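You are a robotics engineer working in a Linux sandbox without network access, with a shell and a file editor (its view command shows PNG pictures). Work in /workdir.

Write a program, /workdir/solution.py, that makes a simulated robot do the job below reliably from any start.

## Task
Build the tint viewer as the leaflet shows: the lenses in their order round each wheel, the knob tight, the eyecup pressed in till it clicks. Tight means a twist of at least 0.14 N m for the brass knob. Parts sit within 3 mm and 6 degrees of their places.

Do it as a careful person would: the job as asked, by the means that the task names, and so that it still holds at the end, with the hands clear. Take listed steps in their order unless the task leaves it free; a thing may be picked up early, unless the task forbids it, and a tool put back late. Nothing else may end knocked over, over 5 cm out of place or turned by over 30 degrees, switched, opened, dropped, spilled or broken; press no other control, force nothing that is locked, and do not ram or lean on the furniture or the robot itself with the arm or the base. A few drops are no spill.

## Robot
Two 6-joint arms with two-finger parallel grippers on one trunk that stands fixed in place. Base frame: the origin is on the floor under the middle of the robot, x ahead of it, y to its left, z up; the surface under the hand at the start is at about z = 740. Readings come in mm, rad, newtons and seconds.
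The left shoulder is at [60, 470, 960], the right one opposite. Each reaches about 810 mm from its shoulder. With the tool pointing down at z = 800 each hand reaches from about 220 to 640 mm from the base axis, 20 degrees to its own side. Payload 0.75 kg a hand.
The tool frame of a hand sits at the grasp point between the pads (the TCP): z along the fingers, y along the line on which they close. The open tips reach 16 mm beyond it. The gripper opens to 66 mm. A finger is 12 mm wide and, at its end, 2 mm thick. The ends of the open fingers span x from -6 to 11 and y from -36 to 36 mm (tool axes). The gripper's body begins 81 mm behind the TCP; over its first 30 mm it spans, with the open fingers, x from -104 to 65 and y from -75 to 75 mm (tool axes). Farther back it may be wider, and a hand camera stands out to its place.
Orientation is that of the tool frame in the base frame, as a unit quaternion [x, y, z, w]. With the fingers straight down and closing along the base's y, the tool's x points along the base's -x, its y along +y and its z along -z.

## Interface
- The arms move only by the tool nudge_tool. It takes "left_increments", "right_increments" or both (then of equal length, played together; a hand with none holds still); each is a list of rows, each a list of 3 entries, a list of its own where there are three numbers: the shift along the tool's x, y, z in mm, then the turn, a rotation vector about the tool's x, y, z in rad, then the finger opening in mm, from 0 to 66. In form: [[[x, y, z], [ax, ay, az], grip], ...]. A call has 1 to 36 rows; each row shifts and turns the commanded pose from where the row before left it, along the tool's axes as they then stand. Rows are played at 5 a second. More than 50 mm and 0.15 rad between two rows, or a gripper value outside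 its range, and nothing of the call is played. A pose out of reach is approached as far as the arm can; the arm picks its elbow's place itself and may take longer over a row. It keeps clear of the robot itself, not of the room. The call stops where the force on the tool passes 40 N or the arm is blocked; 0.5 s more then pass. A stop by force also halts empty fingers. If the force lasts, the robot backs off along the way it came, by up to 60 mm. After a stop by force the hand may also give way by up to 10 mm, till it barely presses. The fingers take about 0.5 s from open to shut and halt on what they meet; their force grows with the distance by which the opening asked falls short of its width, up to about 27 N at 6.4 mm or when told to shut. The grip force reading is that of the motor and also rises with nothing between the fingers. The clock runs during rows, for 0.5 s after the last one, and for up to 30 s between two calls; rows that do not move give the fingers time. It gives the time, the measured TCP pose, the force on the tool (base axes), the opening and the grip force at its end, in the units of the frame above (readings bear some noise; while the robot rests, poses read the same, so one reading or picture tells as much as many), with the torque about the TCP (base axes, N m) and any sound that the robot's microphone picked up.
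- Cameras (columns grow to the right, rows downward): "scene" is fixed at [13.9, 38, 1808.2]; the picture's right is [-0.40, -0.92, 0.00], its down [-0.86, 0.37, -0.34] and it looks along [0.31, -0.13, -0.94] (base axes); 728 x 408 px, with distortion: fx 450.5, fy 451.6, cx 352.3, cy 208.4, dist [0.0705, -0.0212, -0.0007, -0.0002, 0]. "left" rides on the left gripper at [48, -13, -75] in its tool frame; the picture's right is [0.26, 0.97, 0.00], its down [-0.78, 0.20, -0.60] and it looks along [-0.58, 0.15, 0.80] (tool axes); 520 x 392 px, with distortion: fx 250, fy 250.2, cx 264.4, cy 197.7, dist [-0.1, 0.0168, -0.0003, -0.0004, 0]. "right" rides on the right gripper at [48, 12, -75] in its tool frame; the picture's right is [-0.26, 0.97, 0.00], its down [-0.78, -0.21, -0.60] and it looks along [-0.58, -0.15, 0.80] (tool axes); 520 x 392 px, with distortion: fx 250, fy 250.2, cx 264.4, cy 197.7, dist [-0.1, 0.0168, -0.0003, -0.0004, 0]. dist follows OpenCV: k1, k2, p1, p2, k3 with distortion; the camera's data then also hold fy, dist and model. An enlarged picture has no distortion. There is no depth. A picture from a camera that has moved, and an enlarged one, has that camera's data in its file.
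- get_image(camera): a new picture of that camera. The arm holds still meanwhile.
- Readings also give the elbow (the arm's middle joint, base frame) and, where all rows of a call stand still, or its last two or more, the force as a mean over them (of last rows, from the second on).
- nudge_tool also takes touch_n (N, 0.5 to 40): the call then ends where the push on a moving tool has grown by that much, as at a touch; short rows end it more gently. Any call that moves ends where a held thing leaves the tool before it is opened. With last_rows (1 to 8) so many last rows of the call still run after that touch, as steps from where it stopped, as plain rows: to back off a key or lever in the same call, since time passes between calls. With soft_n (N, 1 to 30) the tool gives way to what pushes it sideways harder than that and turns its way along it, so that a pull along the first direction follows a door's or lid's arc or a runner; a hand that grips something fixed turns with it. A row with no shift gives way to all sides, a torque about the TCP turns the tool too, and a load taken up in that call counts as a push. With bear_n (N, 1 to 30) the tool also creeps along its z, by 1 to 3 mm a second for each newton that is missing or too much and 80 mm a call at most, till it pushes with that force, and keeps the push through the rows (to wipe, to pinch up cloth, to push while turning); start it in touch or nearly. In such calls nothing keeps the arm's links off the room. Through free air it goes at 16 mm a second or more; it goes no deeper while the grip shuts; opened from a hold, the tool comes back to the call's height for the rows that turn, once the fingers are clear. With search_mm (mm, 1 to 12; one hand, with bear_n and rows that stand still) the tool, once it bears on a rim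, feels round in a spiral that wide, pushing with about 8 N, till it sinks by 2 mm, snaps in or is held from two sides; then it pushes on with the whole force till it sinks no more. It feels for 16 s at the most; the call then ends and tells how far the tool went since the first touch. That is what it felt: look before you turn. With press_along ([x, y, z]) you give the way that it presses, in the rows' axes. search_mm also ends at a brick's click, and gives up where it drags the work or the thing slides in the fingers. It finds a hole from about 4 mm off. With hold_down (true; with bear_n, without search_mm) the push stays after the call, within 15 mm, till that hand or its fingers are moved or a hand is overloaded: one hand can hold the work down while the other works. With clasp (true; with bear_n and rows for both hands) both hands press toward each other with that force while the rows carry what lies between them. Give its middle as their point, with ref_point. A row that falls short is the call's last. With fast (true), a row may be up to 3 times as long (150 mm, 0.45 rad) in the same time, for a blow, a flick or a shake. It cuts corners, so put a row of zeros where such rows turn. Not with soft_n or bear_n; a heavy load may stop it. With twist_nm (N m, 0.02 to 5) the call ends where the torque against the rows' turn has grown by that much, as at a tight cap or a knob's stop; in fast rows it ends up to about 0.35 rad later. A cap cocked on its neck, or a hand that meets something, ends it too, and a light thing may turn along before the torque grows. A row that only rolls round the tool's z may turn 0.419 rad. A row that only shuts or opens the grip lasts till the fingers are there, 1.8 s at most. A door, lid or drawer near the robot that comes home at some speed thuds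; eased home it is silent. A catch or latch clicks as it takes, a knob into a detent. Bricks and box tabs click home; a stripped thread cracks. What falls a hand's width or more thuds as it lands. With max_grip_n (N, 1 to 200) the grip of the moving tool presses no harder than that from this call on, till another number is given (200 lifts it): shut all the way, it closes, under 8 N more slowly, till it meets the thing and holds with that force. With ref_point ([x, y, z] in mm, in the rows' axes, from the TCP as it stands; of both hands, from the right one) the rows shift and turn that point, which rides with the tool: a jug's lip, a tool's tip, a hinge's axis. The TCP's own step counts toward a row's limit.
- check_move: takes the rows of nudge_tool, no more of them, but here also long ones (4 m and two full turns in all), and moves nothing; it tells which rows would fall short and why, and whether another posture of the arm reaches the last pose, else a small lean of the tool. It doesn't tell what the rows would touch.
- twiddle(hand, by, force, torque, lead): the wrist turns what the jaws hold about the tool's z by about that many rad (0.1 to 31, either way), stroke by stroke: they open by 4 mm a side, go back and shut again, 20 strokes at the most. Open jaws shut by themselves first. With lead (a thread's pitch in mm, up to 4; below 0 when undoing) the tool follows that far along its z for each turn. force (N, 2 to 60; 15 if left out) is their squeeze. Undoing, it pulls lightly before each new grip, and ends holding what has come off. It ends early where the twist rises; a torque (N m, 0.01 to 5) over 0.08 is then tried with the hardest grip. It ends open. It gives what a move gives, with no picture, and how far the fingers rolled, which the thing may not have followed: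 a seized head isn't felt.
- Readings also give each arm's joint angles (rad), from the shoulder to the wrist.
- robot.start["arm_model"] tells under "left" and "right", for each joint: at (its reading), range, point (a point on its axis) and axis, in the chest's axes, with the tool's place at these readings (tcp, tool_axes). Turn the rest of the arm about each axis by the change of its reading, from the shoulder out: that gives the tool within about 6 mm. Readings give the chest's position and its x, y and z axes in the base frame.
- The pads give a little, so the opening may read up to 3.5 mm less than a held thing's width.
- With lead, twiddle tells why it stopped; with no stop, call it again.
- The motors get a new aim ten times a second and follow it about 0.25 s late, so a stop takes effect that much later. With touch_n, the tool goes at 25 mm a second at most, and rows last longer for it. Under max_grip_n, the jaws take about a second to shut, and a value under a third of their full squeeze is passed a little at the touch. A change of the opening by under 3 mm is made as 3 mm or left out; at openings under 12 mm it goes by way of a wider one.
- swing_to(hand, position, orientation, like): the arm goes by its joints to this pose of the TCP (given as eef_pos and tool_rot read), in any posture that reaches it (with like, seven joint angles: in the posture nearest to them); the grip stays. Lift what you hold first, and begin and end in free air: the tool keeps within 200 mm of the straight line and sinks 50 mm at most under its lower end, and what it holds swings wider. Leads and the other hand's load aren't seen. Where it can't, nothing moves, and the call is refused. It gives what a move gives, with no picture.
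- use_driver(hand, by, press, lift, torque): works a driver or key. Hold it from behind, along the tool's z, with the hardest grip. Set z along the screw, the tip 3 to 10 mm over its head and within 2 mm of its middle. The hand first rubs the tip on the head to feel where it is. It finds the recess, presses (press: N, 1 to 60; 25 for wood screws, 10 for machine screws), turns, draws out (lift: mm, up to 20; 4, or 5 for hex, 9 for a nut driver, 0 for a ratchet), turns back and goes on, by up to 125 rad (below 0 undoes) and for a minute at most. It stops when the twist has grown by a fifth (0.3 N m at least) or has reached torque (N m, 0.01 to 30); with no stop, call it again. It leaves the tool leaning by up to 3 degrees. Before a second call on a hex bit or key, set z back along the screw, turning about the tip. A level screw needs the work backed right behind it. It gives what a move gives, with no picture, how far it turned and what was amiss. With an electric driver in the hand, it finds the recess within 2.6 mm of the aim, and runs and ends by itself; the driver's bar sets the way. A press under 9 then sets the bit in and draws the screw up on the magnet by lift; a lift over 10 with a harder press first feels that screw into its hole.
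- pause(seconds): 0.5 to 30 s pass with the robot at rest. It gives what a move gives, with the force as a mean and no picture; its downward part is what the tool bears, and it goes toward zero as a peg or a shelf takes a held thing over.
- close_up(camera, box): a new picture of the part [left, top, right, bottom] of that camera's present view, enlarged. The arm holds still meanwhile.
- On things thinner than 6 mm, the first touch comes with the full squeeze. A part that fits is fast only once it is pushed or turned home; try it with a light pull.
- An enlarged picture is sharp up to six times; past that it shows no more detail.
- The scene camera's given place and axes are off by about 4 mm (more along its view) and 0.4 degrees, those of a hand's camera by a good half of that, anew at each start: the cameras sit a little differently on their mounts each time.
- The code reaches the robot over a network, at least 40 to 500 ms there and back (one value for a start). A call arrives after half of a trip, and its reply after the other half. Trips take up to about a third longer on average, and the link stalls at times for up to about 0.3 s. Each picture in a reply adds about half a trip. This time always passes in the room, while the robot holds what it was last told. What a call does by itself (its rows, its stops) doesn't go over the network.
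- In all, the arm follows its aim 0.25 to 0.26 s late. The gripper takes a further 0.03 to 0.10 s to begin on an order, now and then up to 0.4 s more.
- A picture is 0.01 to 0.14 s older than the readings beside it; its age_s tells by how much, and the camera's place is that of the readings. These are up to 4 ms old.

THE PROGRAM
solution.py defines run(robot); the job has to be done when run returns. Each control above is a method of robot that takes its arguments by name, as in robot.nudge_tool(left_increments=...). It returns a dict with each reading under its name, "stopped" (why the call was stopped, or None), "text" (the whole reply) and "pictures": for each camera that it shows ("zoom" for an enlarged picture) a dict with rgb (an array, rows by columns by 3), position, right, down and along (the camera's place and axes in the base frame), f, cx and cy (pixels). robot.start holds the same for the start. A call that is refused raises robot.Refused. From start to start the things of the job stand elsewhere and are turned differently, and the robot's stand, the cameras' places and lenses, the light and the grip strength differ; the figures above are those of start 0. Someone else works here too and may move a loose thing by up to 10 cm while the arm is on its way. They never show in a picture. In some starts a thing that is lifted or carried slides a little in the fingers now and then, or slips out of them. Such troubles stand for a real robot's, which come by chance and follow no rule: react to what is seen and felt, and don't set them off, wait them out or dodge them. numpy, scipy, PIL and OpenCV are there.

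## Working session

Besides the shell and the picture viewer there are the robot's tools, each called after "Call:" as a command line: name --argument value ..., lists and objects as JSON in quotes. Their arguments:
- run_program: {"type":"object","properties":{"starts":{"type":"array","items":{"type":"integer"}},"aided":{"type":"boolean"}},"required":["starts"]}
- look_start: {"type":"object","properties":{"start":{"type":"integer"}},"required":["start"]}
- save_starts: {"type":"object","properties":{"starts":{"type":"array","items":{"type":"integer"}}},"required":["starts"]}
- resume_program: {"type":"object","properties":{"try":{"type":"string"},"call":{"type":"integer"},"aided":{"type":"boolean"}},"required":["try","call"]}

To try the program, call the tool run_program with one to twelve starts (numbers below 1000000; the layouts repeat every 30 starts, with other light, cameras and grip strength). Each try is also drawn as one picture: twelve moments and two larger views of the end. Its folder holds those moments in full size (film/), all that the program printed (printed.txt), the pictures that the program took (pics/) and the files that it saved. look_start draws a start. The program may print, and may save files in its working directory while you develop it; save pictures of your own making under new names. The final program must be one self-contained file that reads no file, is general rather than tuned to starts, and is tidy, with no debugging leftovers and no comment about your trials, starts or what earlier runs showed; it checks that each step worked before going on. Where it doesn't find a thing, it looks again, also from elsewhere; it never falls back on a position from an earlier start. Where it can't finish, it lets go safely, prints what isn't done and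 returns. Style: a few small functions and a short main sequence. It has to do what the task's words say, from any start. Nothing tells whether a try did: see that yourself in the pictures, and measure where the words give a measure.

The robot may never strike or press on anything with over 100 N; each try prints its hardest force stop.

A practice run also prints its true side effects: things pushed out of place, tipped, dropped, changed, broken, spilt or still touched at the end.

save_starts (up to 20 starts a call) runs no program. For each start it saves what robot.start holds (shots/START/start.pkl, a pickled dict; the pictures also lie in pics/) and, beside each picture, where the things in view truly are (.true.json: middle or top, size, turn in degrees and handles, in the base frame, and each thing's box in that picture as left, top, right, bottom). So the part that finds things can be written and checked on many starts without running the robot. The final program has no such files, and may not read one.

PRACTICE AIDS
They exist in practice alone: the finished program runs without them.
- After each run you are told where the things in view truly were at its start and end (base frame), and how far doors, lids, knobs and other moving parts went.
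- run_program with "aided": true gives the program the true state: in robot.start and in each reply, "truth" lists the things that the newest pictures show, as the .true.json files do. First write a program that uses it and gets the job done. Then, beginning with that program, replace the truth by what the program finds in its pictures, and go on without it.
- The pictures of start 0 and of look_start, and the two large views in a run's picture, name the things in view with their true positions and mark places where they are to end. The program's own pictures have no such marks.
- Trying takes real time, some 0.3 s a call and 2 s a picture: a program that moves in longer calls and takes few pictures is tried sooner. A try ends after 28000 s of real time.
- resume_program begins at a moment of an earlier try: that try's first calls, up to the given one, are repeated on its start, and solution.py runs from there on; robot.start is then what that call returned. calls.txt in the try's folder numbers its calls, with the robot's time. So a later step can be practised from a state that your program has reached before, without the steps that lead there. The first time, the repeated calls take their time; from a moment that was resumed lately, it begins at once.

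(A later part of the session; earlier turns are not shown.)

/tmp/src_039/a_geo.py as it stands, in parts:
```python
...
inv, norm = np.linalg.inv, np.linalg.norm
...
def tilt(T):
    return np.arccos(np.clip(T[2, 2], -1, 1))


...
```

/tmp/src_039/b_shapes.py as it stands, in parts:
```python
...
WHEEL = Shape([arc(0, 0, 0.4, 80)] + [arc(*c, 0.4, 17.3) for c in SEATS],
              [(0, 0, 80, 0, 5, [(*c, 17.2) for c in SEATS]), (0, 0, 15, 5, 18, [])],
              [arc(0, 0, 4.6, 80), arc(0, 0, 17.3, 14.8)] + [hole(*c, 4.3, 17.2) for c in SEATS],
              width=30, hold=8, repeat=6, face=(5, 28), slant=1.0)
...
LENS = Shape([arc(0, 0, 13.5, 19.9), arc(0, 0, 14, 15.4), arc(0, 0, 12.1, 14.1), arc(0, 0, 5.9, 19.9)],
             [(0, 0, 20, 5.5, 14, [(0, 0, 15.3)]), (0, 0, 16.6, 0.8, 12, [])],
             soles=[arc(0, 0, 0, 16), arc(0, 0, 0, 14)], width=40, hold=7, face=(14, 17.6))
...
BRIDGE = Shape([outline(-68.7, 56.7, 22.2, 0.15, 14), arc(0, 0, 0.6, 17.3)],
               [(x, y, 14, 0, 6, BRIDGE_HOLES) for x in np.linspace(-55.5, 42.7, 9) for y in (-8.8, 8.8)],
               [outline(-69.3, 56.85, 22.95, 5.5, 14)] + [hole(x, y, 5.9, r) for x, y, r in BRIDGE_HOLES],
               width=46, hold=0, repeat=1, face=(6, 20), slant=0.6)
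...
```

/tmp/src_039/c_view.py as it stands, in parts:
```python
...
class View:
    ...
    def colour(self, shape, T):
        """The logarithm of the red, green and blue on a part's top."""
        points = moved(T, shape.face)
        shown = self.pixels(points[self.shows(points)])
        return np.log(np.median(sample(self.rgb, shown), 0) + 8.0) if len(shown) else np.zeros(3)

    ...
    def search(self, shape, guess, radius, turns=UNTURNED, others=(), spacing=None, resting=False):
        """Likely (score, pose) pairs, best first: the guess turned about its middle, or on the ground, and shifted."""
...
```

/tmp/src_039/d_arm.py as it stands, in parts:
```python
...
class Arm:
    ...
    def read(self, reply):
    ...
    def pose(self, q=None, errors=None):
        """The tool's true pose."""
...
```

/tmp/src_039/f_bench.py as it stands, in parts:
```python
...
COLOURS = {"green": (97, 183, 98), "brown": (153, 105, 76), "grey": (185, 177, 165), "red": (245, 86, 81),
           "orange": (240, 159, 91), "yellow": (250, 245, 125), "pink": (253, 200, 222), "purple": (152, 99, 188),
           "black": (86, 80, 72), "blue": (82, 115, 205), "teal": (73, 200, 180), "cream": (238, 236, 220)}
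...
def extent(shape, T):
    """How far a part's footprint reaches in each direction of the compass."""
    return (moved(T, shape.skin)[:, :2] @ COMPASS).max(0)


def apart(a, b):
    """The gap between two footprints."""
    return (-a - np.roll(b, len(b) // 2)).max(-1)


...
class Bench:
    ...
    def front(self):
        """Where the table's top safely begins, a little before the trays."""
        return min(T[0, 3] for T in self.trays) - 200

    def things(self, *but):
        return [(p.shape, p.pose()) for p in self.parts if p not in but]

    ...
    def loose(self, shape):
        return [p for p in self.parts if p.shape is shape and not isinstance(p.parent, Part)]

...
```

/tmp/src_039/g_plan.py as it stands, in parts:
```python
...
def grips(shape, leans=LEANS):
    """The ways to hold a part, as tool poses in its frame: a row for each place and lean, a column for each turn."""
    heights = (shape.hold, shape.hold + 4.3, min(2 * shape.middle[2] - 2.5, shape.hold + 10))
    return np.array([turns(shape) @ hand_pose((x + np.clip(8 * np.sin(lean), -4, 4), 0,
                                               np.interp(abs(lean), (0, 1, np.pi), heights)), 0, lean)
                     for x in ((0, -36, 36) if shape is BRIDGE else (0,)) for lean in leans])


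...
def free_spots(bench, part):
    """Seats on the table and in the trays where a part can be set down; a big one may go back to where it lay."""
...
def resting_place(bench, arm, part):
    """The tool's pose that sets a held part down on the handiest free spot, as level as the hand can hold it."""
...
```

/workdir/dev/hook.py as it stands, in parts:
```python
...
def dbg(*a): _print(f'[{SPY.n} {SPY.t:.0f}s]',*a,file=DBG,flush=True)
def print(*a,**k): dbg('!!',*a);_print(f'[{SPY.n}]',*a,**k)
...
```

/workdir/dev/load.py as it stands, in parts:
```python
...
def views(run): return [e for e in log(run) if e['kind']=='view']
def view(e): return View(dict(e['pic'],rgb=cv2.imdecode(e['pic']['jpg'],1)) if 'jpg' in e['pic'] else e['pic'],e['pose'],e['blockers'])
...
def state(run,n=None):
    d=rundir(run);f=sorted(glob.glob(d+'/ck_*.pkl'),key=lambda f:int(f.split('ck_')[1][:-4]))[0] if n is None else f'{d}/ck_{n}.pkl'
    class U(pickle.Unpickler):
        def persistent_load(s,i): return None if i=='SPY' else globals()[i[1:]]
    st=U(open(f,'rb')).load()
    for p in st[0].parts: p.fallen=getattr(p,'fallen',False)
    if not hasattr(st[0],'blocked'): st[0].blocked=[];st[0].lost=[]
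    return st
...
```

```bash
cd /workdir; awk '/step 9 grey/,/step 10/' runs/039_start128/dbg.txt | cut -c1-190; awk '/step 15 wheel/,/step 16/' runs/039_start128/dbg.txt | cut -c1-190; echo; awk '/step 11 /,/step 13/' runs/039_start130/dbg.txt | grep -A3 lower | cut -c1-190;  awk '/step 15 wheel/,/step 16/' runs/039_start130/dbg.txt | cut -c1-190
```

```text
[319 521s] == checkpoint step 9 grey lens
[319 521s] route right lean 0.0 facing 105 140 from [ 385. -452.  746.] to [304.  -7. 765.] 
[322 530s]   sight LENS [ 0.2 -0.3 -0.3] [-0. -0.  0.] 0.9
[327 536s]   settle 0 [-0.4  0.1 -0. ] [0.  0.1 0.1]
[328 536s]   sight LENS [-0.5  0.3 -0.3] [-0. -0.  0.] 0.93
[329 539s]   grip 0 gap 38.4 [-0.2 -0.3 -0.8] [-0.1  0.1 -0.1]
[333 549s]   hold True [ 0.  -0.4 -0.2] [ 0.1  0.1 -0.1] 0.91 gap 38.4
[334 549s]   work [ 0.4 -0.9 -1.6] [0.  0.  0.6] post 0.0 wheel -0.6 [0.55, 0.2]
[336 554s]   settle 1 [-1.4  0.3 -0.6] [-0.3  0.2 -0.3]
[338 556s]   lower 9>9.0(1.5) 9>8.4(1.5) 3>4.1(1.0) -2>-0.8(1.2) | [-0.9 -0.8 -0.8] [-0.3  0.1  0.2]
[339 557s]   grip 49 gap 49.6 [ 0.4  0.1 -0.9] [ 0.   0.1 -0.2]
[342 560s]   sight LENS [-1.9 -1.5  1.1] [0. 0. 0.] 0.9
[342 560s] == checkpoint step 10 red lens
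[459 754s] == checkpoint step 15 wheel
[459 754s] route right lean 0.0 facing 0 66 from [ 529. -388.  745.] to [337. -51. 789.] 
[461 759s]   sight WHEEL [-0.4  0.5  0.6] [0.  0.  0.1] 0.82
[466 766s]   settle 0 [ 0.3  0.4 -1.1] [ 0.1  0.  -0. ]
[467 766s]   sight WHEEL [0.4 0.1 0.4] [ 0.   0.  -0.1] 0.85
[468 768s]   grip 0 gap 29.2 [ 0.5  0.3 -0.3] [ 0.  -0.1  0. ]
[470 776s] FAULT WHEEL None [340. -54. 852.] base [337. -51.]
[471 778s] !! wheel: (let go on purpose)
[475 782s]   grip 10.0 gap 9.9 [1.2 0.5 1.1] [-0.1 -0.3 -0. ]
[480 787s] inspect WHEEL [337. -51. 789.] 0.41 
[480 787s] scan [339. -54. 745.] (0, True, 0.62)
[485 834s] inspect WHEEL [297.  10. 812.] 0.59 
[488 853s] inspect WHEEL [ 386. -125.  776.] 0.59 
[490 867s] inspect WHEEL [299. -95. 841.] 0.62 
[490 867s] scan [336. -52. 766.] (0, True, 0.62)
[495 915s] inspect WHEEL [324.  12. 812.] 0.58 
[498 934s] inspect WHEEL [299. -83. 841.] 0.61 
[500 945s] inspect WHEEL [ 389. -123.  776.] 0.58 
[500 945s] scan [339. -54. 745.] (0.9, True, 0.62)
[504 992s] inspect WHEEL [344. -95. 841.] 0.53 
[506 1004s] inspect WHEEL [ 393. -119.  761.] 0.63 
[509 1022s] inspect WHEEL [369.  -1. 802.] 0.57 
[509 1022s] scan [336. -52. 766.] (0.9, True, 0.62)
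[514 1072s] inspect WHEEL [ 354. -114.  841.] 0.54 
[516 1086s] inspect WHEEL [ 396. -118.  745.] 0.6 
[518 1100s] inspect WHEEL [331. -52. 776.] 0.46 
[518 1100s] scan [339. -54. 745.] (-0.9, True, 0.62)
[522 1140s] inspect WHEEL [324. -46. 774.] 0.5 
[524 1153s] inspect WHEEL [ 387. -125.  776.] 0.46 
[526 1168s] inspect WHEEL [ 286. -107.  841.] 0.56 
[526 1168s] scan [336. -52. 766.] (-0.9, True, 0.62)
[530 1214s] inspect WHEEL [ 390. -123.  776.] 0.51 
[532 1229s] inspect WHEEL [324. -46. 774.] 0.58 
[534 1242s] inspect WHEEL [ 311. -122.  841.] 0.5 
[534 1242s] scan [339. -54. 745.] (0.4, True, 0.62)
[538 1283s] inspect WHEEL [ 386. -125.  776.] 0.58 
[540 1294s] inspect WHEEL [317. -89. 841.] 0.59 
[543 1311s] inspect WHEEL [448.   4. 812.] 0.58 
[543 1311s] scan [336. -52. 766.] (0.4, True, 0.62)
[549 1360s] inspect WHEEL [384.   0. 812.] 0.51 
[552 1378s] inspect WHEEL [ 389. -123.  776.] 0.57 
[555 1398s] inspect WHEEL [282.   6. 812.] 0.59 
[555 1398s] scan [335. -74. 745.] (0.4, True, 0.62)
[562 1457s]   confirm True 0.64
[562 1457s] inspect WHEEL [ 395. -122.  761.] 0.64 + [ 392. -124.  771.] tilt 20.7
[562 1457s] route right lean 0.14 facing -51 66 from [ 391. -123.  769.] to [337. -51. 789.] 
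[564 1465s]   sight WHEEL [-0.3 -0.8 -0.2] [-0.   0.1 -0.1] 0.6
[570 1472s]   settle 1 [-0.1 -0.3  0.4] [ 0.   0.2 -0.2]
[571 1472s]   sight WHEEL [-0.1 -0.3  0.3] [0. 0. 0.] 0.66
[572 1474s]   grip 0 gap 28.9 [ 0.2 -0.1 -0.2] [ 0.  0. -0.]
[575 1483s]   hold True [0.4 0.4 0.2] [-0.1  0.2  0. ] 0.71 gap 28.9
[576 1483s]   work [-0.8  0.5 -0.3] [0.  0.  0.6] post 0.0 wheel 0.2 [0.6, 0.23]
[577 1486s]   settle 0 [ 0.8  0.1 -0.1] [-0.1  0.3  0.1]
[585 1501s]   lower 48>47.9(0.8) 42>39.8(0.9) 36>35.6(0.2) 30>33.1(0.1) W30>28.4(0.8) 24>22.4(0.7) 18>18.4(1.0) 6>5.6(0.8) -2>1.4(0.8) | [-0.3 -0.8  1.4] [-0.2 -0.  -0.2]
[586 1502s]   grip 39 gap 39.1 [ 0.2  1.2 -1.5] [ 0.3  0.1 -0.1]
[589 1505s]   sight WHEEL [-0.2 -1.6  1.4] [ 0.  -0.  -0.6] 0.72
[589 1505s] == checkpoint step 16 pink lens

[368 678s]   lower 9>9.3(1.1) 3>2.9(0.4) -2>-0.1(0.3) | [-0.3 -0.  -0.1] [ 0.   0.2 -0. ]
[369 680s]   grip 49 gap 49.4 [ 0.4  0.6 -1.2] [ 0.2 -0.1 -0.1]
[372 683s]   sight LENS [-0.1  1.2  1. ] [ 0.  0. -0.] 0.94
[372 683s] == checkpoint step 12 yellow lens
--
[389 711s]   lower 9>9.4(0.6) 3>3.5(0.5) -2>-0.8(0.5) | [ 0.4  0.3 -0.8] [-0.2  0.1 -0.2]
[390 712s]   grip 49 gap 49.4 [ 0.4  0.8 -0. ] [ 0.2 -0.1 -0. ]
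[393 715s]   sight LENS [ 0.9 -0.1  0.9] [-0. -0.  0.] 0.97
[393 715s] == checkpoint step 13 spacer
[423 760s] == checkpoint step 15 wheel
[423 760s] route left lean 0.0 facing -45 -59 from [482. 331. 745.] to [319.  17. 789.] 
[425 765s]   sight WHEEL [-0.4  0.7  0.9] [-0.   0.  -0.1] 0.84
[430 773s]   settle 0 [ 0.5 -0.2  0.4] [-0.2 -0.1  0.1]
[431 773s]   sight WHEEL [-0.2  0.   0. ] [ 0.  0. -0.] 0.84
[432 775s]   grip 0 gap 29.1 [ 0.2 -0.2 -0. ] [-0.1 -0.1  0. ]
[434 783s] FAULT WHEEL None [334.  31. 851.] base [319.  17.]
[435 785s] !! wheel: (let go on purpose)
[437 788s]   grip 10.0 gap 10.0 [0. 0. 0.] [0. 0. 0.]
[444 795s] inspect WHEEL [319.  17. 789.] 0.47 
[444 795s] scan [334.  31. 745.] (0, True, 0.62)
[448 840s] inspect WHEEL [296.  87. 812.] 0.49 
[452 869s]   confirm True 0.68
[452 869s] inspect WHEEL [373.  59. 773.] 0.68 + [365.  60. 781.] tilt 11.7
[452 869s] route left lean 0.0 facing -56 -59 from [365.  60. 778.] to [319.  17. 789.] 
[454 873s]   sight WHEEL [-0.2 -0.3 -0.2] [-0.  -0.  -0.2] 0.61
[459 880s]   settle 0 [-0.2  0.7 -0.8] [0.2 0.2 0.1]
[460 880s]   sight WHEEL [ 0.1 -0.   0.4] [0. 0. 0.] 0.69
[461 883s]   grip 0 gap 29.1 [ 0.1 -0.6  0.3] [-0.2 -0.1 -0.2]
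[464 887s]   hold True [ 1.2  0.  -0.1] [-0.  -0.3 -0.4] 0.67 gap 29.1
[465 887s]   work [-1.3 -0.6  4.3] [0.  0.  0.2] post 0.0 wheel 0.8 [0.62, 0.19]
[466 899s]   settle 0 [ 0.8  1.  -0.2] [-0.   0.1 -0.4]
[473 908s]   lower 48>47.8(1.3) 42>42.3(0.9) 36>35.5(0.5) 30>29.3(0.4) 24>24.0(1.0) 18>18.4(1.1) 6>5.8(0.8) -2>-1.7(0.8) | [ 0.5  0.6 -1.7] [-0.  -0.1  0.1]
[474 910s]   grip 39 gap 39.2 [-0.4  0.  -0.5] [ 0.   0.1 -0. ]
[477 913s]   sight WHEEL [ 0.5  0.7 -2.6] [ 0.  -0.   0.3] 0.73
[477 913s] == checkpoint step 16 pink lens
```

```bash
cd /workdir && cat > /tmp/s7.py <<'EOF'
exec(open('/workdir/dev/load.py').read())
import re,time
for d in sorted(glob.glob('runs/039_*')):
    out=[]
    for l in open(d+'/dbg.txt'):
        m=re.search(r'\[(\d+) .*step (15 wheel|24 bridge)',l)
        if m:
            b=state(d[5:],int(m[1]))[0];sh=WHEEL if 'wheel' in m[2] else BRIDGE
            p=b.loose(sh)[0];p.fallen=True;n=len(list(free_spots(b,p)));r=[]
            for a in b.arms:
                p.parent=a;p.local=inv(grips(sh)[2,0]);t=time.time()
                try: T=resting_place(b,a,p);r.append((T[:2,3].round().tolist(),round(float(tilt(T@p.local)),2),round(time.time()-t)))
                except Mishap: r.append(None)
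            out.append((m[2],n,r))
    print(d,out,flush=True)
EOF
python3 /tmp/s7.py
```

```text
runs/039_start120 [('15 wheel', 0, [None, None]), ('24 bridge', 214, [([422.0, 139.0], 0.01, 1), ([492.0, -104.0], 0.01, 1)])]
runs/039_start121 [('15 wheel', 1, [None, ([504.0, -350.0], 0.01, 0)]), ('24 bridge', 274, [([434.0, 209.0], 0.01, 1), ([539.0, -350.0], 0.01, 1)])]
runs/039_start123 [('15 wheel', 2, [([530.0, -61.0], 0.56, 1), ([536.0, -104.0], 0.01, 0)]), ('24 bridge', 259, [([396.0, 174.0], 0.01, 1), ([501.0, -139.0], 0.01, 1)])]
runs/039_start124 [('15 wheel', 0, [None, None]), ('24 bridge', 252, [([430.0, 174.0], 0.01, 1), ([500.0, -139.0], 0.01, 1)])]
runs/039_start126 [('15 wheel', 0, [None, None]), ('24 bridge', 270, [([537.0, 350.0], 0.01, 1), ([396.0, -174.0], 0.01, 1)])]
runs/039_start128 [('15 wheel', 0, [None, None]), ('24 bridge', 223, [([456.0, 209.0], 0.01, 1), ([526.0, -139.0], 0.01, 1)])]
runs/039_start130 [('15 wheel', 1, [None, ([450.0, -280.0], 0.01, 0)]), ('24 bridge', 295, [([485.0, 315.0], 0.01, 1), ([449.0, -209.0], 0.01, 1)])]
runs/039_start132 [('15 wheel', 0, [None, None]), ('24 bridge', 257, [([426.0, 139.0], 0.01, 1), ([496.0, -139.0], 0.01, 1)])]
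runs/039_start133 [('15 wheel', 2, [None, ([500.0, -280.0], 0.01, 0)]), ('24 bridge', 299, [([535.0, 350.0], 0.01, 1), ([430.0, -209.0], 0.01, 1)])]
runs/039_start135 [('15 wheel', 0, [None, None]), ('24 bridge', 312, [([480.0, 209.0], 0.01, 1), ([586.0, -350.0], 0.01, 1)])]
runs/039_start137 [('15 wheel', 0, [None, None]), ('24 bridge', 267, [([447.0, 209.0], 0.01, 1), ([587.0, -350.0], 0.01, 1)])]
runs/039_start139 [('15 wheel', 1, [None, ([580.0, -315.0], 0.01, 0)]), ('24 bridge', 319, [([475.0, 209.0], 0.01, 1), ([580.0, -350.0], 0.01, 1)])]
```

```bash
cd /workdir && grep -n "inspect.*+\|not where\|moved\|work_place\|NONE" runs/039_start133/dbg.txt | cut -c1-150; grep -n "work_place" runs/039_start13[25]/dbg.txt; grep -B3 -A12 "not where" runs/039_start132/dbg.txt | cut -c1-150
```

```text
19:[46 92s] inspect LENS [407. 319. 745.] 0.92 + [406. 320. 753.] tilt 0.0
20:[48 94s] inspect LENS [406. 387. 745.] 0.92 + [405. 387. 753.] tilt 0.0
21:[50 97s] inspect LENS [413. 260. 745.] 0.88 + [413. 261. 753.] tilt 0.0
22:[52 100s] inspect LENS [336. 386. 745.] 0.91 + [335. 386. 753.] tilt 0.0
23:[54 104s] inspect LENS [391. 444. 745.] 0.81 + [395. 450. 748.] tilt 0.0
24:[56 106s] inspect LENS [336. 317. 745.] 0.89 + [336. 319. 753.] tilt 0.0
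26:[60 112s] inspect SPACER [410. 189. 751.] 0.89 + [409. 189. 756.] tilt 0.0
29:[66 121s] inspect SPACER [340. 188. 751.] 0.89 + [339. 188. 756.] tilt 0.0
31:[70 129s] inspect BRIDGE [550. 190. 755.] 0.76 + [548. 191. 759.] tilt 1.1
33:[75 138s] inspect LENS [ 342. -338.  745.] 0.91 + [ 340. -338.  753.] tilt 0.0
34:[77 142s] inspect LENS [ 411. -270.  745.] 0.93 + [ 409. -269.  753.] tilt 0.0
36:[81 148s] inspect EYECUP [ 506. -144.  744.] 0.96 + [ 506. -144.  759.] tilt 0.0
37:[83 151s] inspect LENS [ 382. -198.  745.] 0.96 + [ 380. -198.  754.] tilt 0.0
38:[85 155s] inspect LENS [ 354. -397.  744.] 0.93 + [ 353. -395.  750.] tilt 8.7
39:[87 159s] inspect LENS [ 319. -202.  745.] 0.92 + [ 318. -202.  753.] tilt 0.0
40:[89 163s] inspect LENS [ 405. -324.  745.] 0.9 + [ 404. -323.  753.] tilt 0.0
41:[91 167s] inspect KNOB [ 420. -124.  745.] 0.87 + [ 418. -124.  755.] tilt 0.0
43:[95 174s] inspect SPACER [ 342. -140.  751.] 0.86 + [ 341. -140.  757.] tilt 0.0
59:[122 218s] work_place [-145.   -5.] [483.38  26.09 754.81] 6.7
60:[122 218s] work_place [-145.   -5.] [483.38  26.09 754.81] 6.7
88:[194 340s]   sight WHEEL NONE 0.19
89:[194 340s] !! wheel: it is not where it was
92:[208 398s] inspect WHEEL [ 518. -262.  745.] 0.96 + [ 519. -260.  748.] tilt 0.0
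99:[221 420s]   work NONE post 0.0 wheel 3.6 [0.24]
101:[227 441s]   work NONE post 0.0 wheel 3.6 [0.25]
132:[287 548s]   sight LENS NONE 0.17
133:[287 548s] !! grey lens: it is not where it was
136:[301 587s] inspect LENS [ 425. -266.  745.] 0.97 + [ 424. -267.  753.] tilt 0.0
138:[305 594s]   sight LENS NONE 0.26
141:[311 603s]   sight LENS NONE 0.16
142:[313 606s]   sight LENS NONE 0.33
147:[322 619s] !! grey lens: a lens has been moved
152:[337 679s] inspect LENS [ 407. -215.  761.] 0.91 + [ 397. -184.  753.] tilt 0.3
155:[343 712s] inspect LENS [ 324. -103.  759.] 0.94 + [ 324. -101.  753.] tilt 0.4
156:[345 723s] inspect LENS [379. -98. 766.] 0.94 + [386. -91. 754.] tilt 0.3
158:[349 740s]   sight LENS NONE 0.29
167:[366 766s] !! grey lens: a lens has been moved
171:[379 806s] inspect LENS [ 436. -166.  745.] 0.91 + [ 435. -166.  753.] tilt 0.0
370:[753 1474s]   sight KNOB NONE 0.05
371:[753 1474s] !! knob: it is not where it was
374:[767 1511s] inspect KNOB [422. -73. 746.] 0.91 + [416. -72. 755.] tilt 0.2
442:[856 1702s]   sight EYECUP NONE 0.07
443:[856 1702s] !! eyecup: it is not where it was
446:[870 1739s] inspect EYECUP [512. -86. 745.] 0.96 + [511. -88. 760.] tilt 0.0
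runs/039_start132/dbg.txt:64:[137 237s] work_place [-155.   15.] [482.76 -63.08 753.85] -1.9
runs/039_start132/dbg.txt:65:[137 237s] work_place [-155.   15.] [482.76 -63.08 753.85] -1.9
runs/039_start135/dbg.txt:64:[135 247s] work_place [-70. -30.] [459.62 -23.63 754.36] -6.3
runs/039_start135/dbg.txt:65:[135 247s] work_place [-70. -30.] [459.62 -23.63 754.36] -6.3
[455 830s] == checkpoint step 12 yellow lens
[455 830s] route right lean 0.0 facing 30 109 from [ 329. -312.  746.] to [356. -91. 765.] 
[458 838s]   sight LENS NONE 0.32
[458 838s] !! yellow lens: it is not where it was
[466 847s] inspect LENS [356. -91. 765.] 0.14 
[466 847s] scan [ 329. -312.  745.] (0, True, 0.62)
[470 870s] inspect LENS [ 329. -297.  745.] 0.93 + [ 328. -296.  753.] tilt 0.0
[472 874s]   sight LENS [-0.   0.2 -0.6] [ 0. -0. -0.] 0.92
[474 877s]   sight LENS [ 5.7 13.5  0.4] [0. 0. 0.] 0.91
[476 880s]   sight LENS [ 4.7  0.8 -0.3] [ 0. -0. -0.] 0.95
[478 883s]   sight LENS [ 0.   0.2 -0.1] [ 0. -0. -0.] 0.95
[481 889s]   sight LENS [-0.1 -0.  -0.4] [-0.  0.  0.] 0.92
[483 892s]   sight LENS [-0.1  0.2  0.1] [ 0.  0. -0.] 0.94
[485 895s]   sight LENS [ 0.4 -0.3  0. ] [ 0.  0. -0.] 0.94
[485 895s] names yellow:r:328,-295:254,255,126
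[485 895s] route right lean 0.0 facing 30 109 from [ 328. -295.  746.] to [356. -91. 765.] 
--
[810 1479s] == checkpoint step 25 knob
[810 1479s] route right lean 0.0 facing 30 60 from [ 402. -251.  746.] to [326. -46. 829.] 
[813 1486s]   sight KNOB NONE 0.1
[813 1486s] !! knob: it is not where it was
[821 1496s] inspect KNOB [326. -46. 829.] 0.16 
[821 1496s] scan [ 402. -251.  745.] (0, True, 0.62)
[825 1514s] inspect KNOB [ 427. -234.  747.] 0.93 + [ 424. -227.  754.] tilt 0.1
[825 1514s] route right lean 0.0 facing -1 60 from [ 424. -227.  745.] to [326. -46. 829.] 
[827 1522s]   sight KNOB [ 0.4 -0.7 -0.3] [0. 0. 0.] 0.92
[832 1528s]   settle 0 [ 0.7 -0.3  0.2] [-0.   0.2  0.3]
[833 1528s]   sight KNOB [-0.1  0.1 -0.4] [0. 0. 0.] 0.87
[834 1535s]   grip 0 gap 32.8 [0.  0.8 0.2] [-0.1 -0.2 -0.2]
[834 1535s] !! knob: the fingers did not get hold of it
[838 1539s]   grip 42.8 gap 42.8 [-0.9  0.1 -0.8] [ 0.2 -0.  -0. ]
[841 1543s] route right lean 0.0 facing 179 60 from [ 425. -227.  745.] to [326. -46. 829.] 
[843 1549s]   sight KNOB [ 0.3 -2.8  0.6] [-0. -0. -0.] 0.91
```

View /workdir/runs/039_start133/film.png

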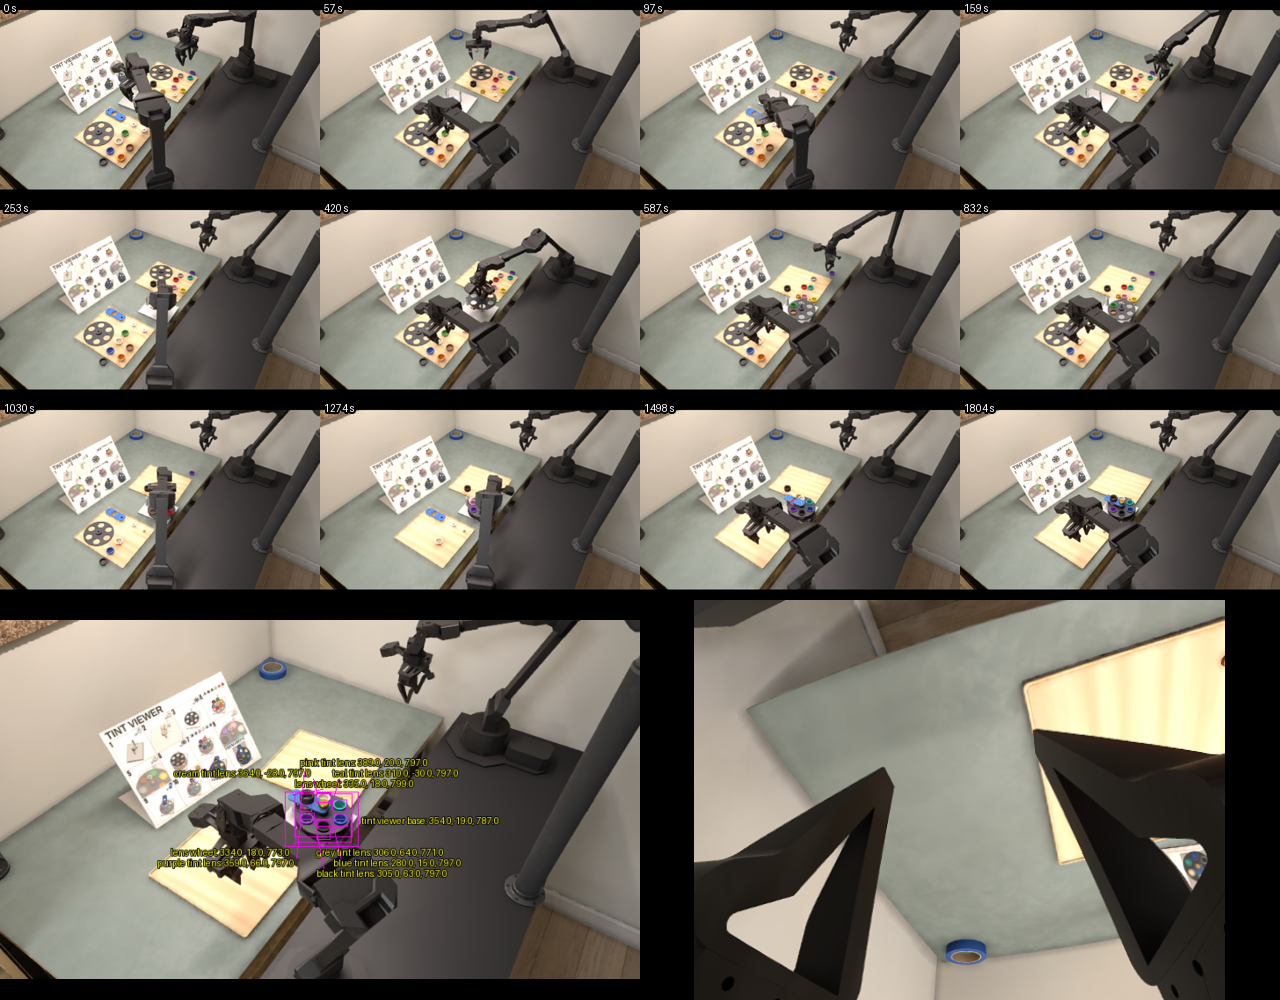

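```bash
cd /workdir && cat > /tmp/s8.py <<'EOF'
exec(open('/workdir/dev/load.py').read())
import re,time
R=[]
for d in sorted(glob.glob('runs/03[29]_*')):
    V={e['n']:e for e in views(d[5:])};name=None
    for l in open(d+'/dbg.txt'):
        m=re.search(r'\[(\d+) .*checkpoint step \d+ (\w+)',l)
        if m:
            name=m[2] if m[2] in COLOURS else None;k=0
            if name: b=state(d[5:],int(m[1]))[0];cols={p.name:(p.colour,p.viewer.side) for p in b.parts if p.shape is LENS}
        if '!!' in l: name=None
        m=re.search(r'route (\w+)',l)
        if m: side=m[1]
        m=re.search(r'\[(\d+) .*sight LENS \[',l)
        if m and name:
            e=V[int(m[1])];R.append((d[5:],e['n'],name,k,side,view(e).colour(LENS,e['fits'][-1]['T']),cols));k+=1
pickle.dump(R,open('/tmp/cols.pkl','wb'))
EOF
python3 /tmp/s8.py; cat > /tmp/s9.py <<'EOF'
import pickle,numpy as np,itertools
from numpy.linalg import norm
np.set_printoptions(precision=2,suppress=True)
R=pickle.load(open('/tmp/cols.pkl','rb'))
for w in (0,0.5,0.7):
  f=lambda d:norm(d-w*d.mean())
  for k in (0,1,2):
    for same in (True,False):
      S=[r for r in R if r[3]%3==k and (r[6][r[2]][1]==r[4])==same]
      own=np.array([f(r[5]-r[6][r[2]][0]) for r in S]);oth=np.array([min(f(r[5]-c[0]) for n,c in r[6].items() if n!=r[2]) for r in S])
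      if len(S): print(w,k,same,len(S),'own',np.percentile(own,[50,95,99,100]),'other',np.percentile(oth,[0,5,50]),'own-oth',np.percentile(own-oth,[50,95,99,100]))
c=R[0][6];f=lambda d:norm(d-0.5*d.mean())
print(sorted((round(float(f(c[a][0]-c[b][0])),2),a,b) for a,b in itertools.combinations(c,2))[:10])
EOF
python3 /tmp/s9.py
```

```text
0 0 True 280 own [0.38 0.82 1.13 1.7 ] other [0.15 0.27 0.52] own-oth [-0.12  0.3   0.48  0.7 ]
0 0 False 6 own [0.48 0.53 0.53 0.53] other [0.17 0.17 0.53] own-oth [-0.02  0.23  0.28  0.29]
0 1 True 279 own [1.03 1.8  2.08 2.58] other [0.01 0.2  0.76] own-oth [0.25 0.86 1.16 1.38]
0 1 False 6 own [0.79 0.83 0.83 0.83] other [0.34 0.38 0.55] own-oth [0.2  0.45 0.48 0.49]
0 2 True 270 own [0.45 1.04 1.56 1.7 ] other [0.15 0.28 0.5 ] own-oth [-0.04  0.43  0.69  0.89]
0 2 False 6 own [0.4  0.56 0.58 0.58] other [0.15 0.17 0.46] own-oth [-0.05  0.08  0.1   0.11]
0.5 0 True 280 own [0.22 0.52 0.62 1.11] other [0.15 0.24 0.43] own-oth [-0.21  0.04  0.22  0.26]
0.5 0 False 6 own [0.27 0.39 0.39 0.39] other [0.17 0.17 0.51] own-oth [-0.15  0.06  0.09  0.09]
0.5 1 True 279 own [0.53 0.98 1.13 1.55] other [0.01 0.16 0.64] own-oth [-0.08  0.36  0.59  0.7 ]
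0.5 1 False 6 own [0.42 0.58 0.59 0.59] other [0.23 0.25 0.5 ] own-oth [-0.08  0.17  0.2   0.21]
0.5 2 True 270 own [0.26 0.59 0.81 1.  ] other [0.15 0.23 0.43] own-oth [-0.13  0.11  0.22  0.33]
0.5 2 False 6 own [0.23 0.33 0.35 0.36] other [0.14 0.16 0.44] own-oth [-0.15 -0.05 -0.04 -0.04]
0.7 0 True 280 own [0.16 0.4  0.57 0.94] other [0.12 0.17 0.4 ] own-oth [-0.23  0.01  0.16  0.22]
0.7 0 False 6 own [0.18 0.36 0.36 0.36] other [0.17 0.17 0.46] own-oth [-0.1   0.    0.02  0.02]
0.7 1 True 279 own [0.34 0.78 0.94 1.23] other [0.   0.13 0.56] own-oth [-0.17  0.21  0.34  0.58]
0.7 1 False 6 own [0.27 0.53 0.53 0.53] other [0.19 0.2  0.49] own-oth [-0.05  0.07  0.09  0.09]
0.7 2 True 270 own [0.19 0.47 0.56 0.82] other [0.13 0.19 0.39] own-oth [-0.16  0.04  0.13  0.17]
0.7 2 False 6 own [0.16 0.26 0.28 0.29] other [0.14 0.15 0.41] own-oth [-0.18 -0.05 -0.05 -0.05]
[(0.25, np.str_('pink'), np.str_('grey')), (0.26, np.str_('orange'), np.str_('yellow')), (0.35, np.str_('cream'), np.str_('grey')), (0.39, np.str_('cream'), np.str_('pink')), (0.48, np.str_('orange'), np.str_('brown')), (0.53, np.str_('blue'), np.str_('teal')), (0.54, np.str_('brown'), np.str_('red')), (0.55, np.str_('brown'), np.str_('yellow')), (0.56, np.str_('brown'), np.str_('black')), (0.57, np.str_('pink'), np.str_('purple'))]
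```

```bash
cd /workdir && cat > /tmp/s10.py <<'EOF'
exec(open('/workdir/dev/load.py').read())
import re
for d in sorted(glob.glob('runs/039_*')):
    n=int(re.search(r'\[(\d+) .*step 3 base',open(d+'/dbg.txt').read())[1]);b=state(d[5:],n)[0]
    W=b.loose(WHEEL)
    q=[round(float(max(f['q'] for f in e['fits'])),2) for e in views(d[5:]) if e['fits'] and e['fits'][0]['name']=='TRAY']
    print(d,[(inv(T)@w.pose())[:2,3].round(1) for T,w in zip(b.trays,W)],[round(float(min(apart(extent(WHEEL,w.pose()),extent(*t)) for t in b.things(w)+b.stands))) for w in W],q,round(b.front()))
EOF
python3 /tmp/s10.py
```

```text
runs/039_start120 [array([81.8, 44. ]), array([ 81.3, -43.8])] [27, 28] [0.78, 0.69] 210
runs/039_start121 [array([78.9, 49.5]), array([ 82.4, -40.2])] [28, 28] [0.74, 0.7] 257
runs/039_start123 [array([78.5, 49.7]), array([ 78.8, -47.6])] [27, 28] [0.73, 0.68] 255
runs/039_start124 [array([77.1, 46.3]), array([ 78.8, -46.7])] [27, 27] [0.72, 0.72] 254
runs/039_start126 [array([82. , 43.9]), array([ 82.1, -40.3])] [28, 28] [0.73, 0.73] 255
runs/039_start128 [array([76.6, 47.3]), array([ 79.3, -46.5])] [28, 27] [0.77, 0.67] 245
runs/039_start130 [array([75.1, 50.8]), array([ 78.4, -46.9])] [28, 28] [0.51, 0.69] 203
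runs/039_start132 [array([77. , 52.4]), array([ 74.8, -47.3])] [28, 28] [0.77, 0.63] 250
runs/039_start133 [array([80.8, 46.6]), array([ 78.6, -47.4])] [28, 28] [0.63, 0.65] 253
runs/039_start135 [array([78.9, 44.6]), array([ 79.2, -47.2])] [28, 37] [0.52, 0.67] 304
runs/039_start137 [array([76.3, 44.8]), array([ 74.9, -52.7])] [28, 28] [0.74, 0.69] 306
runs/039_start139 [array([80.2, 47.4]), array([ 76.6, -50. ])] [37, 28] [0.8, 0.68] 299
```

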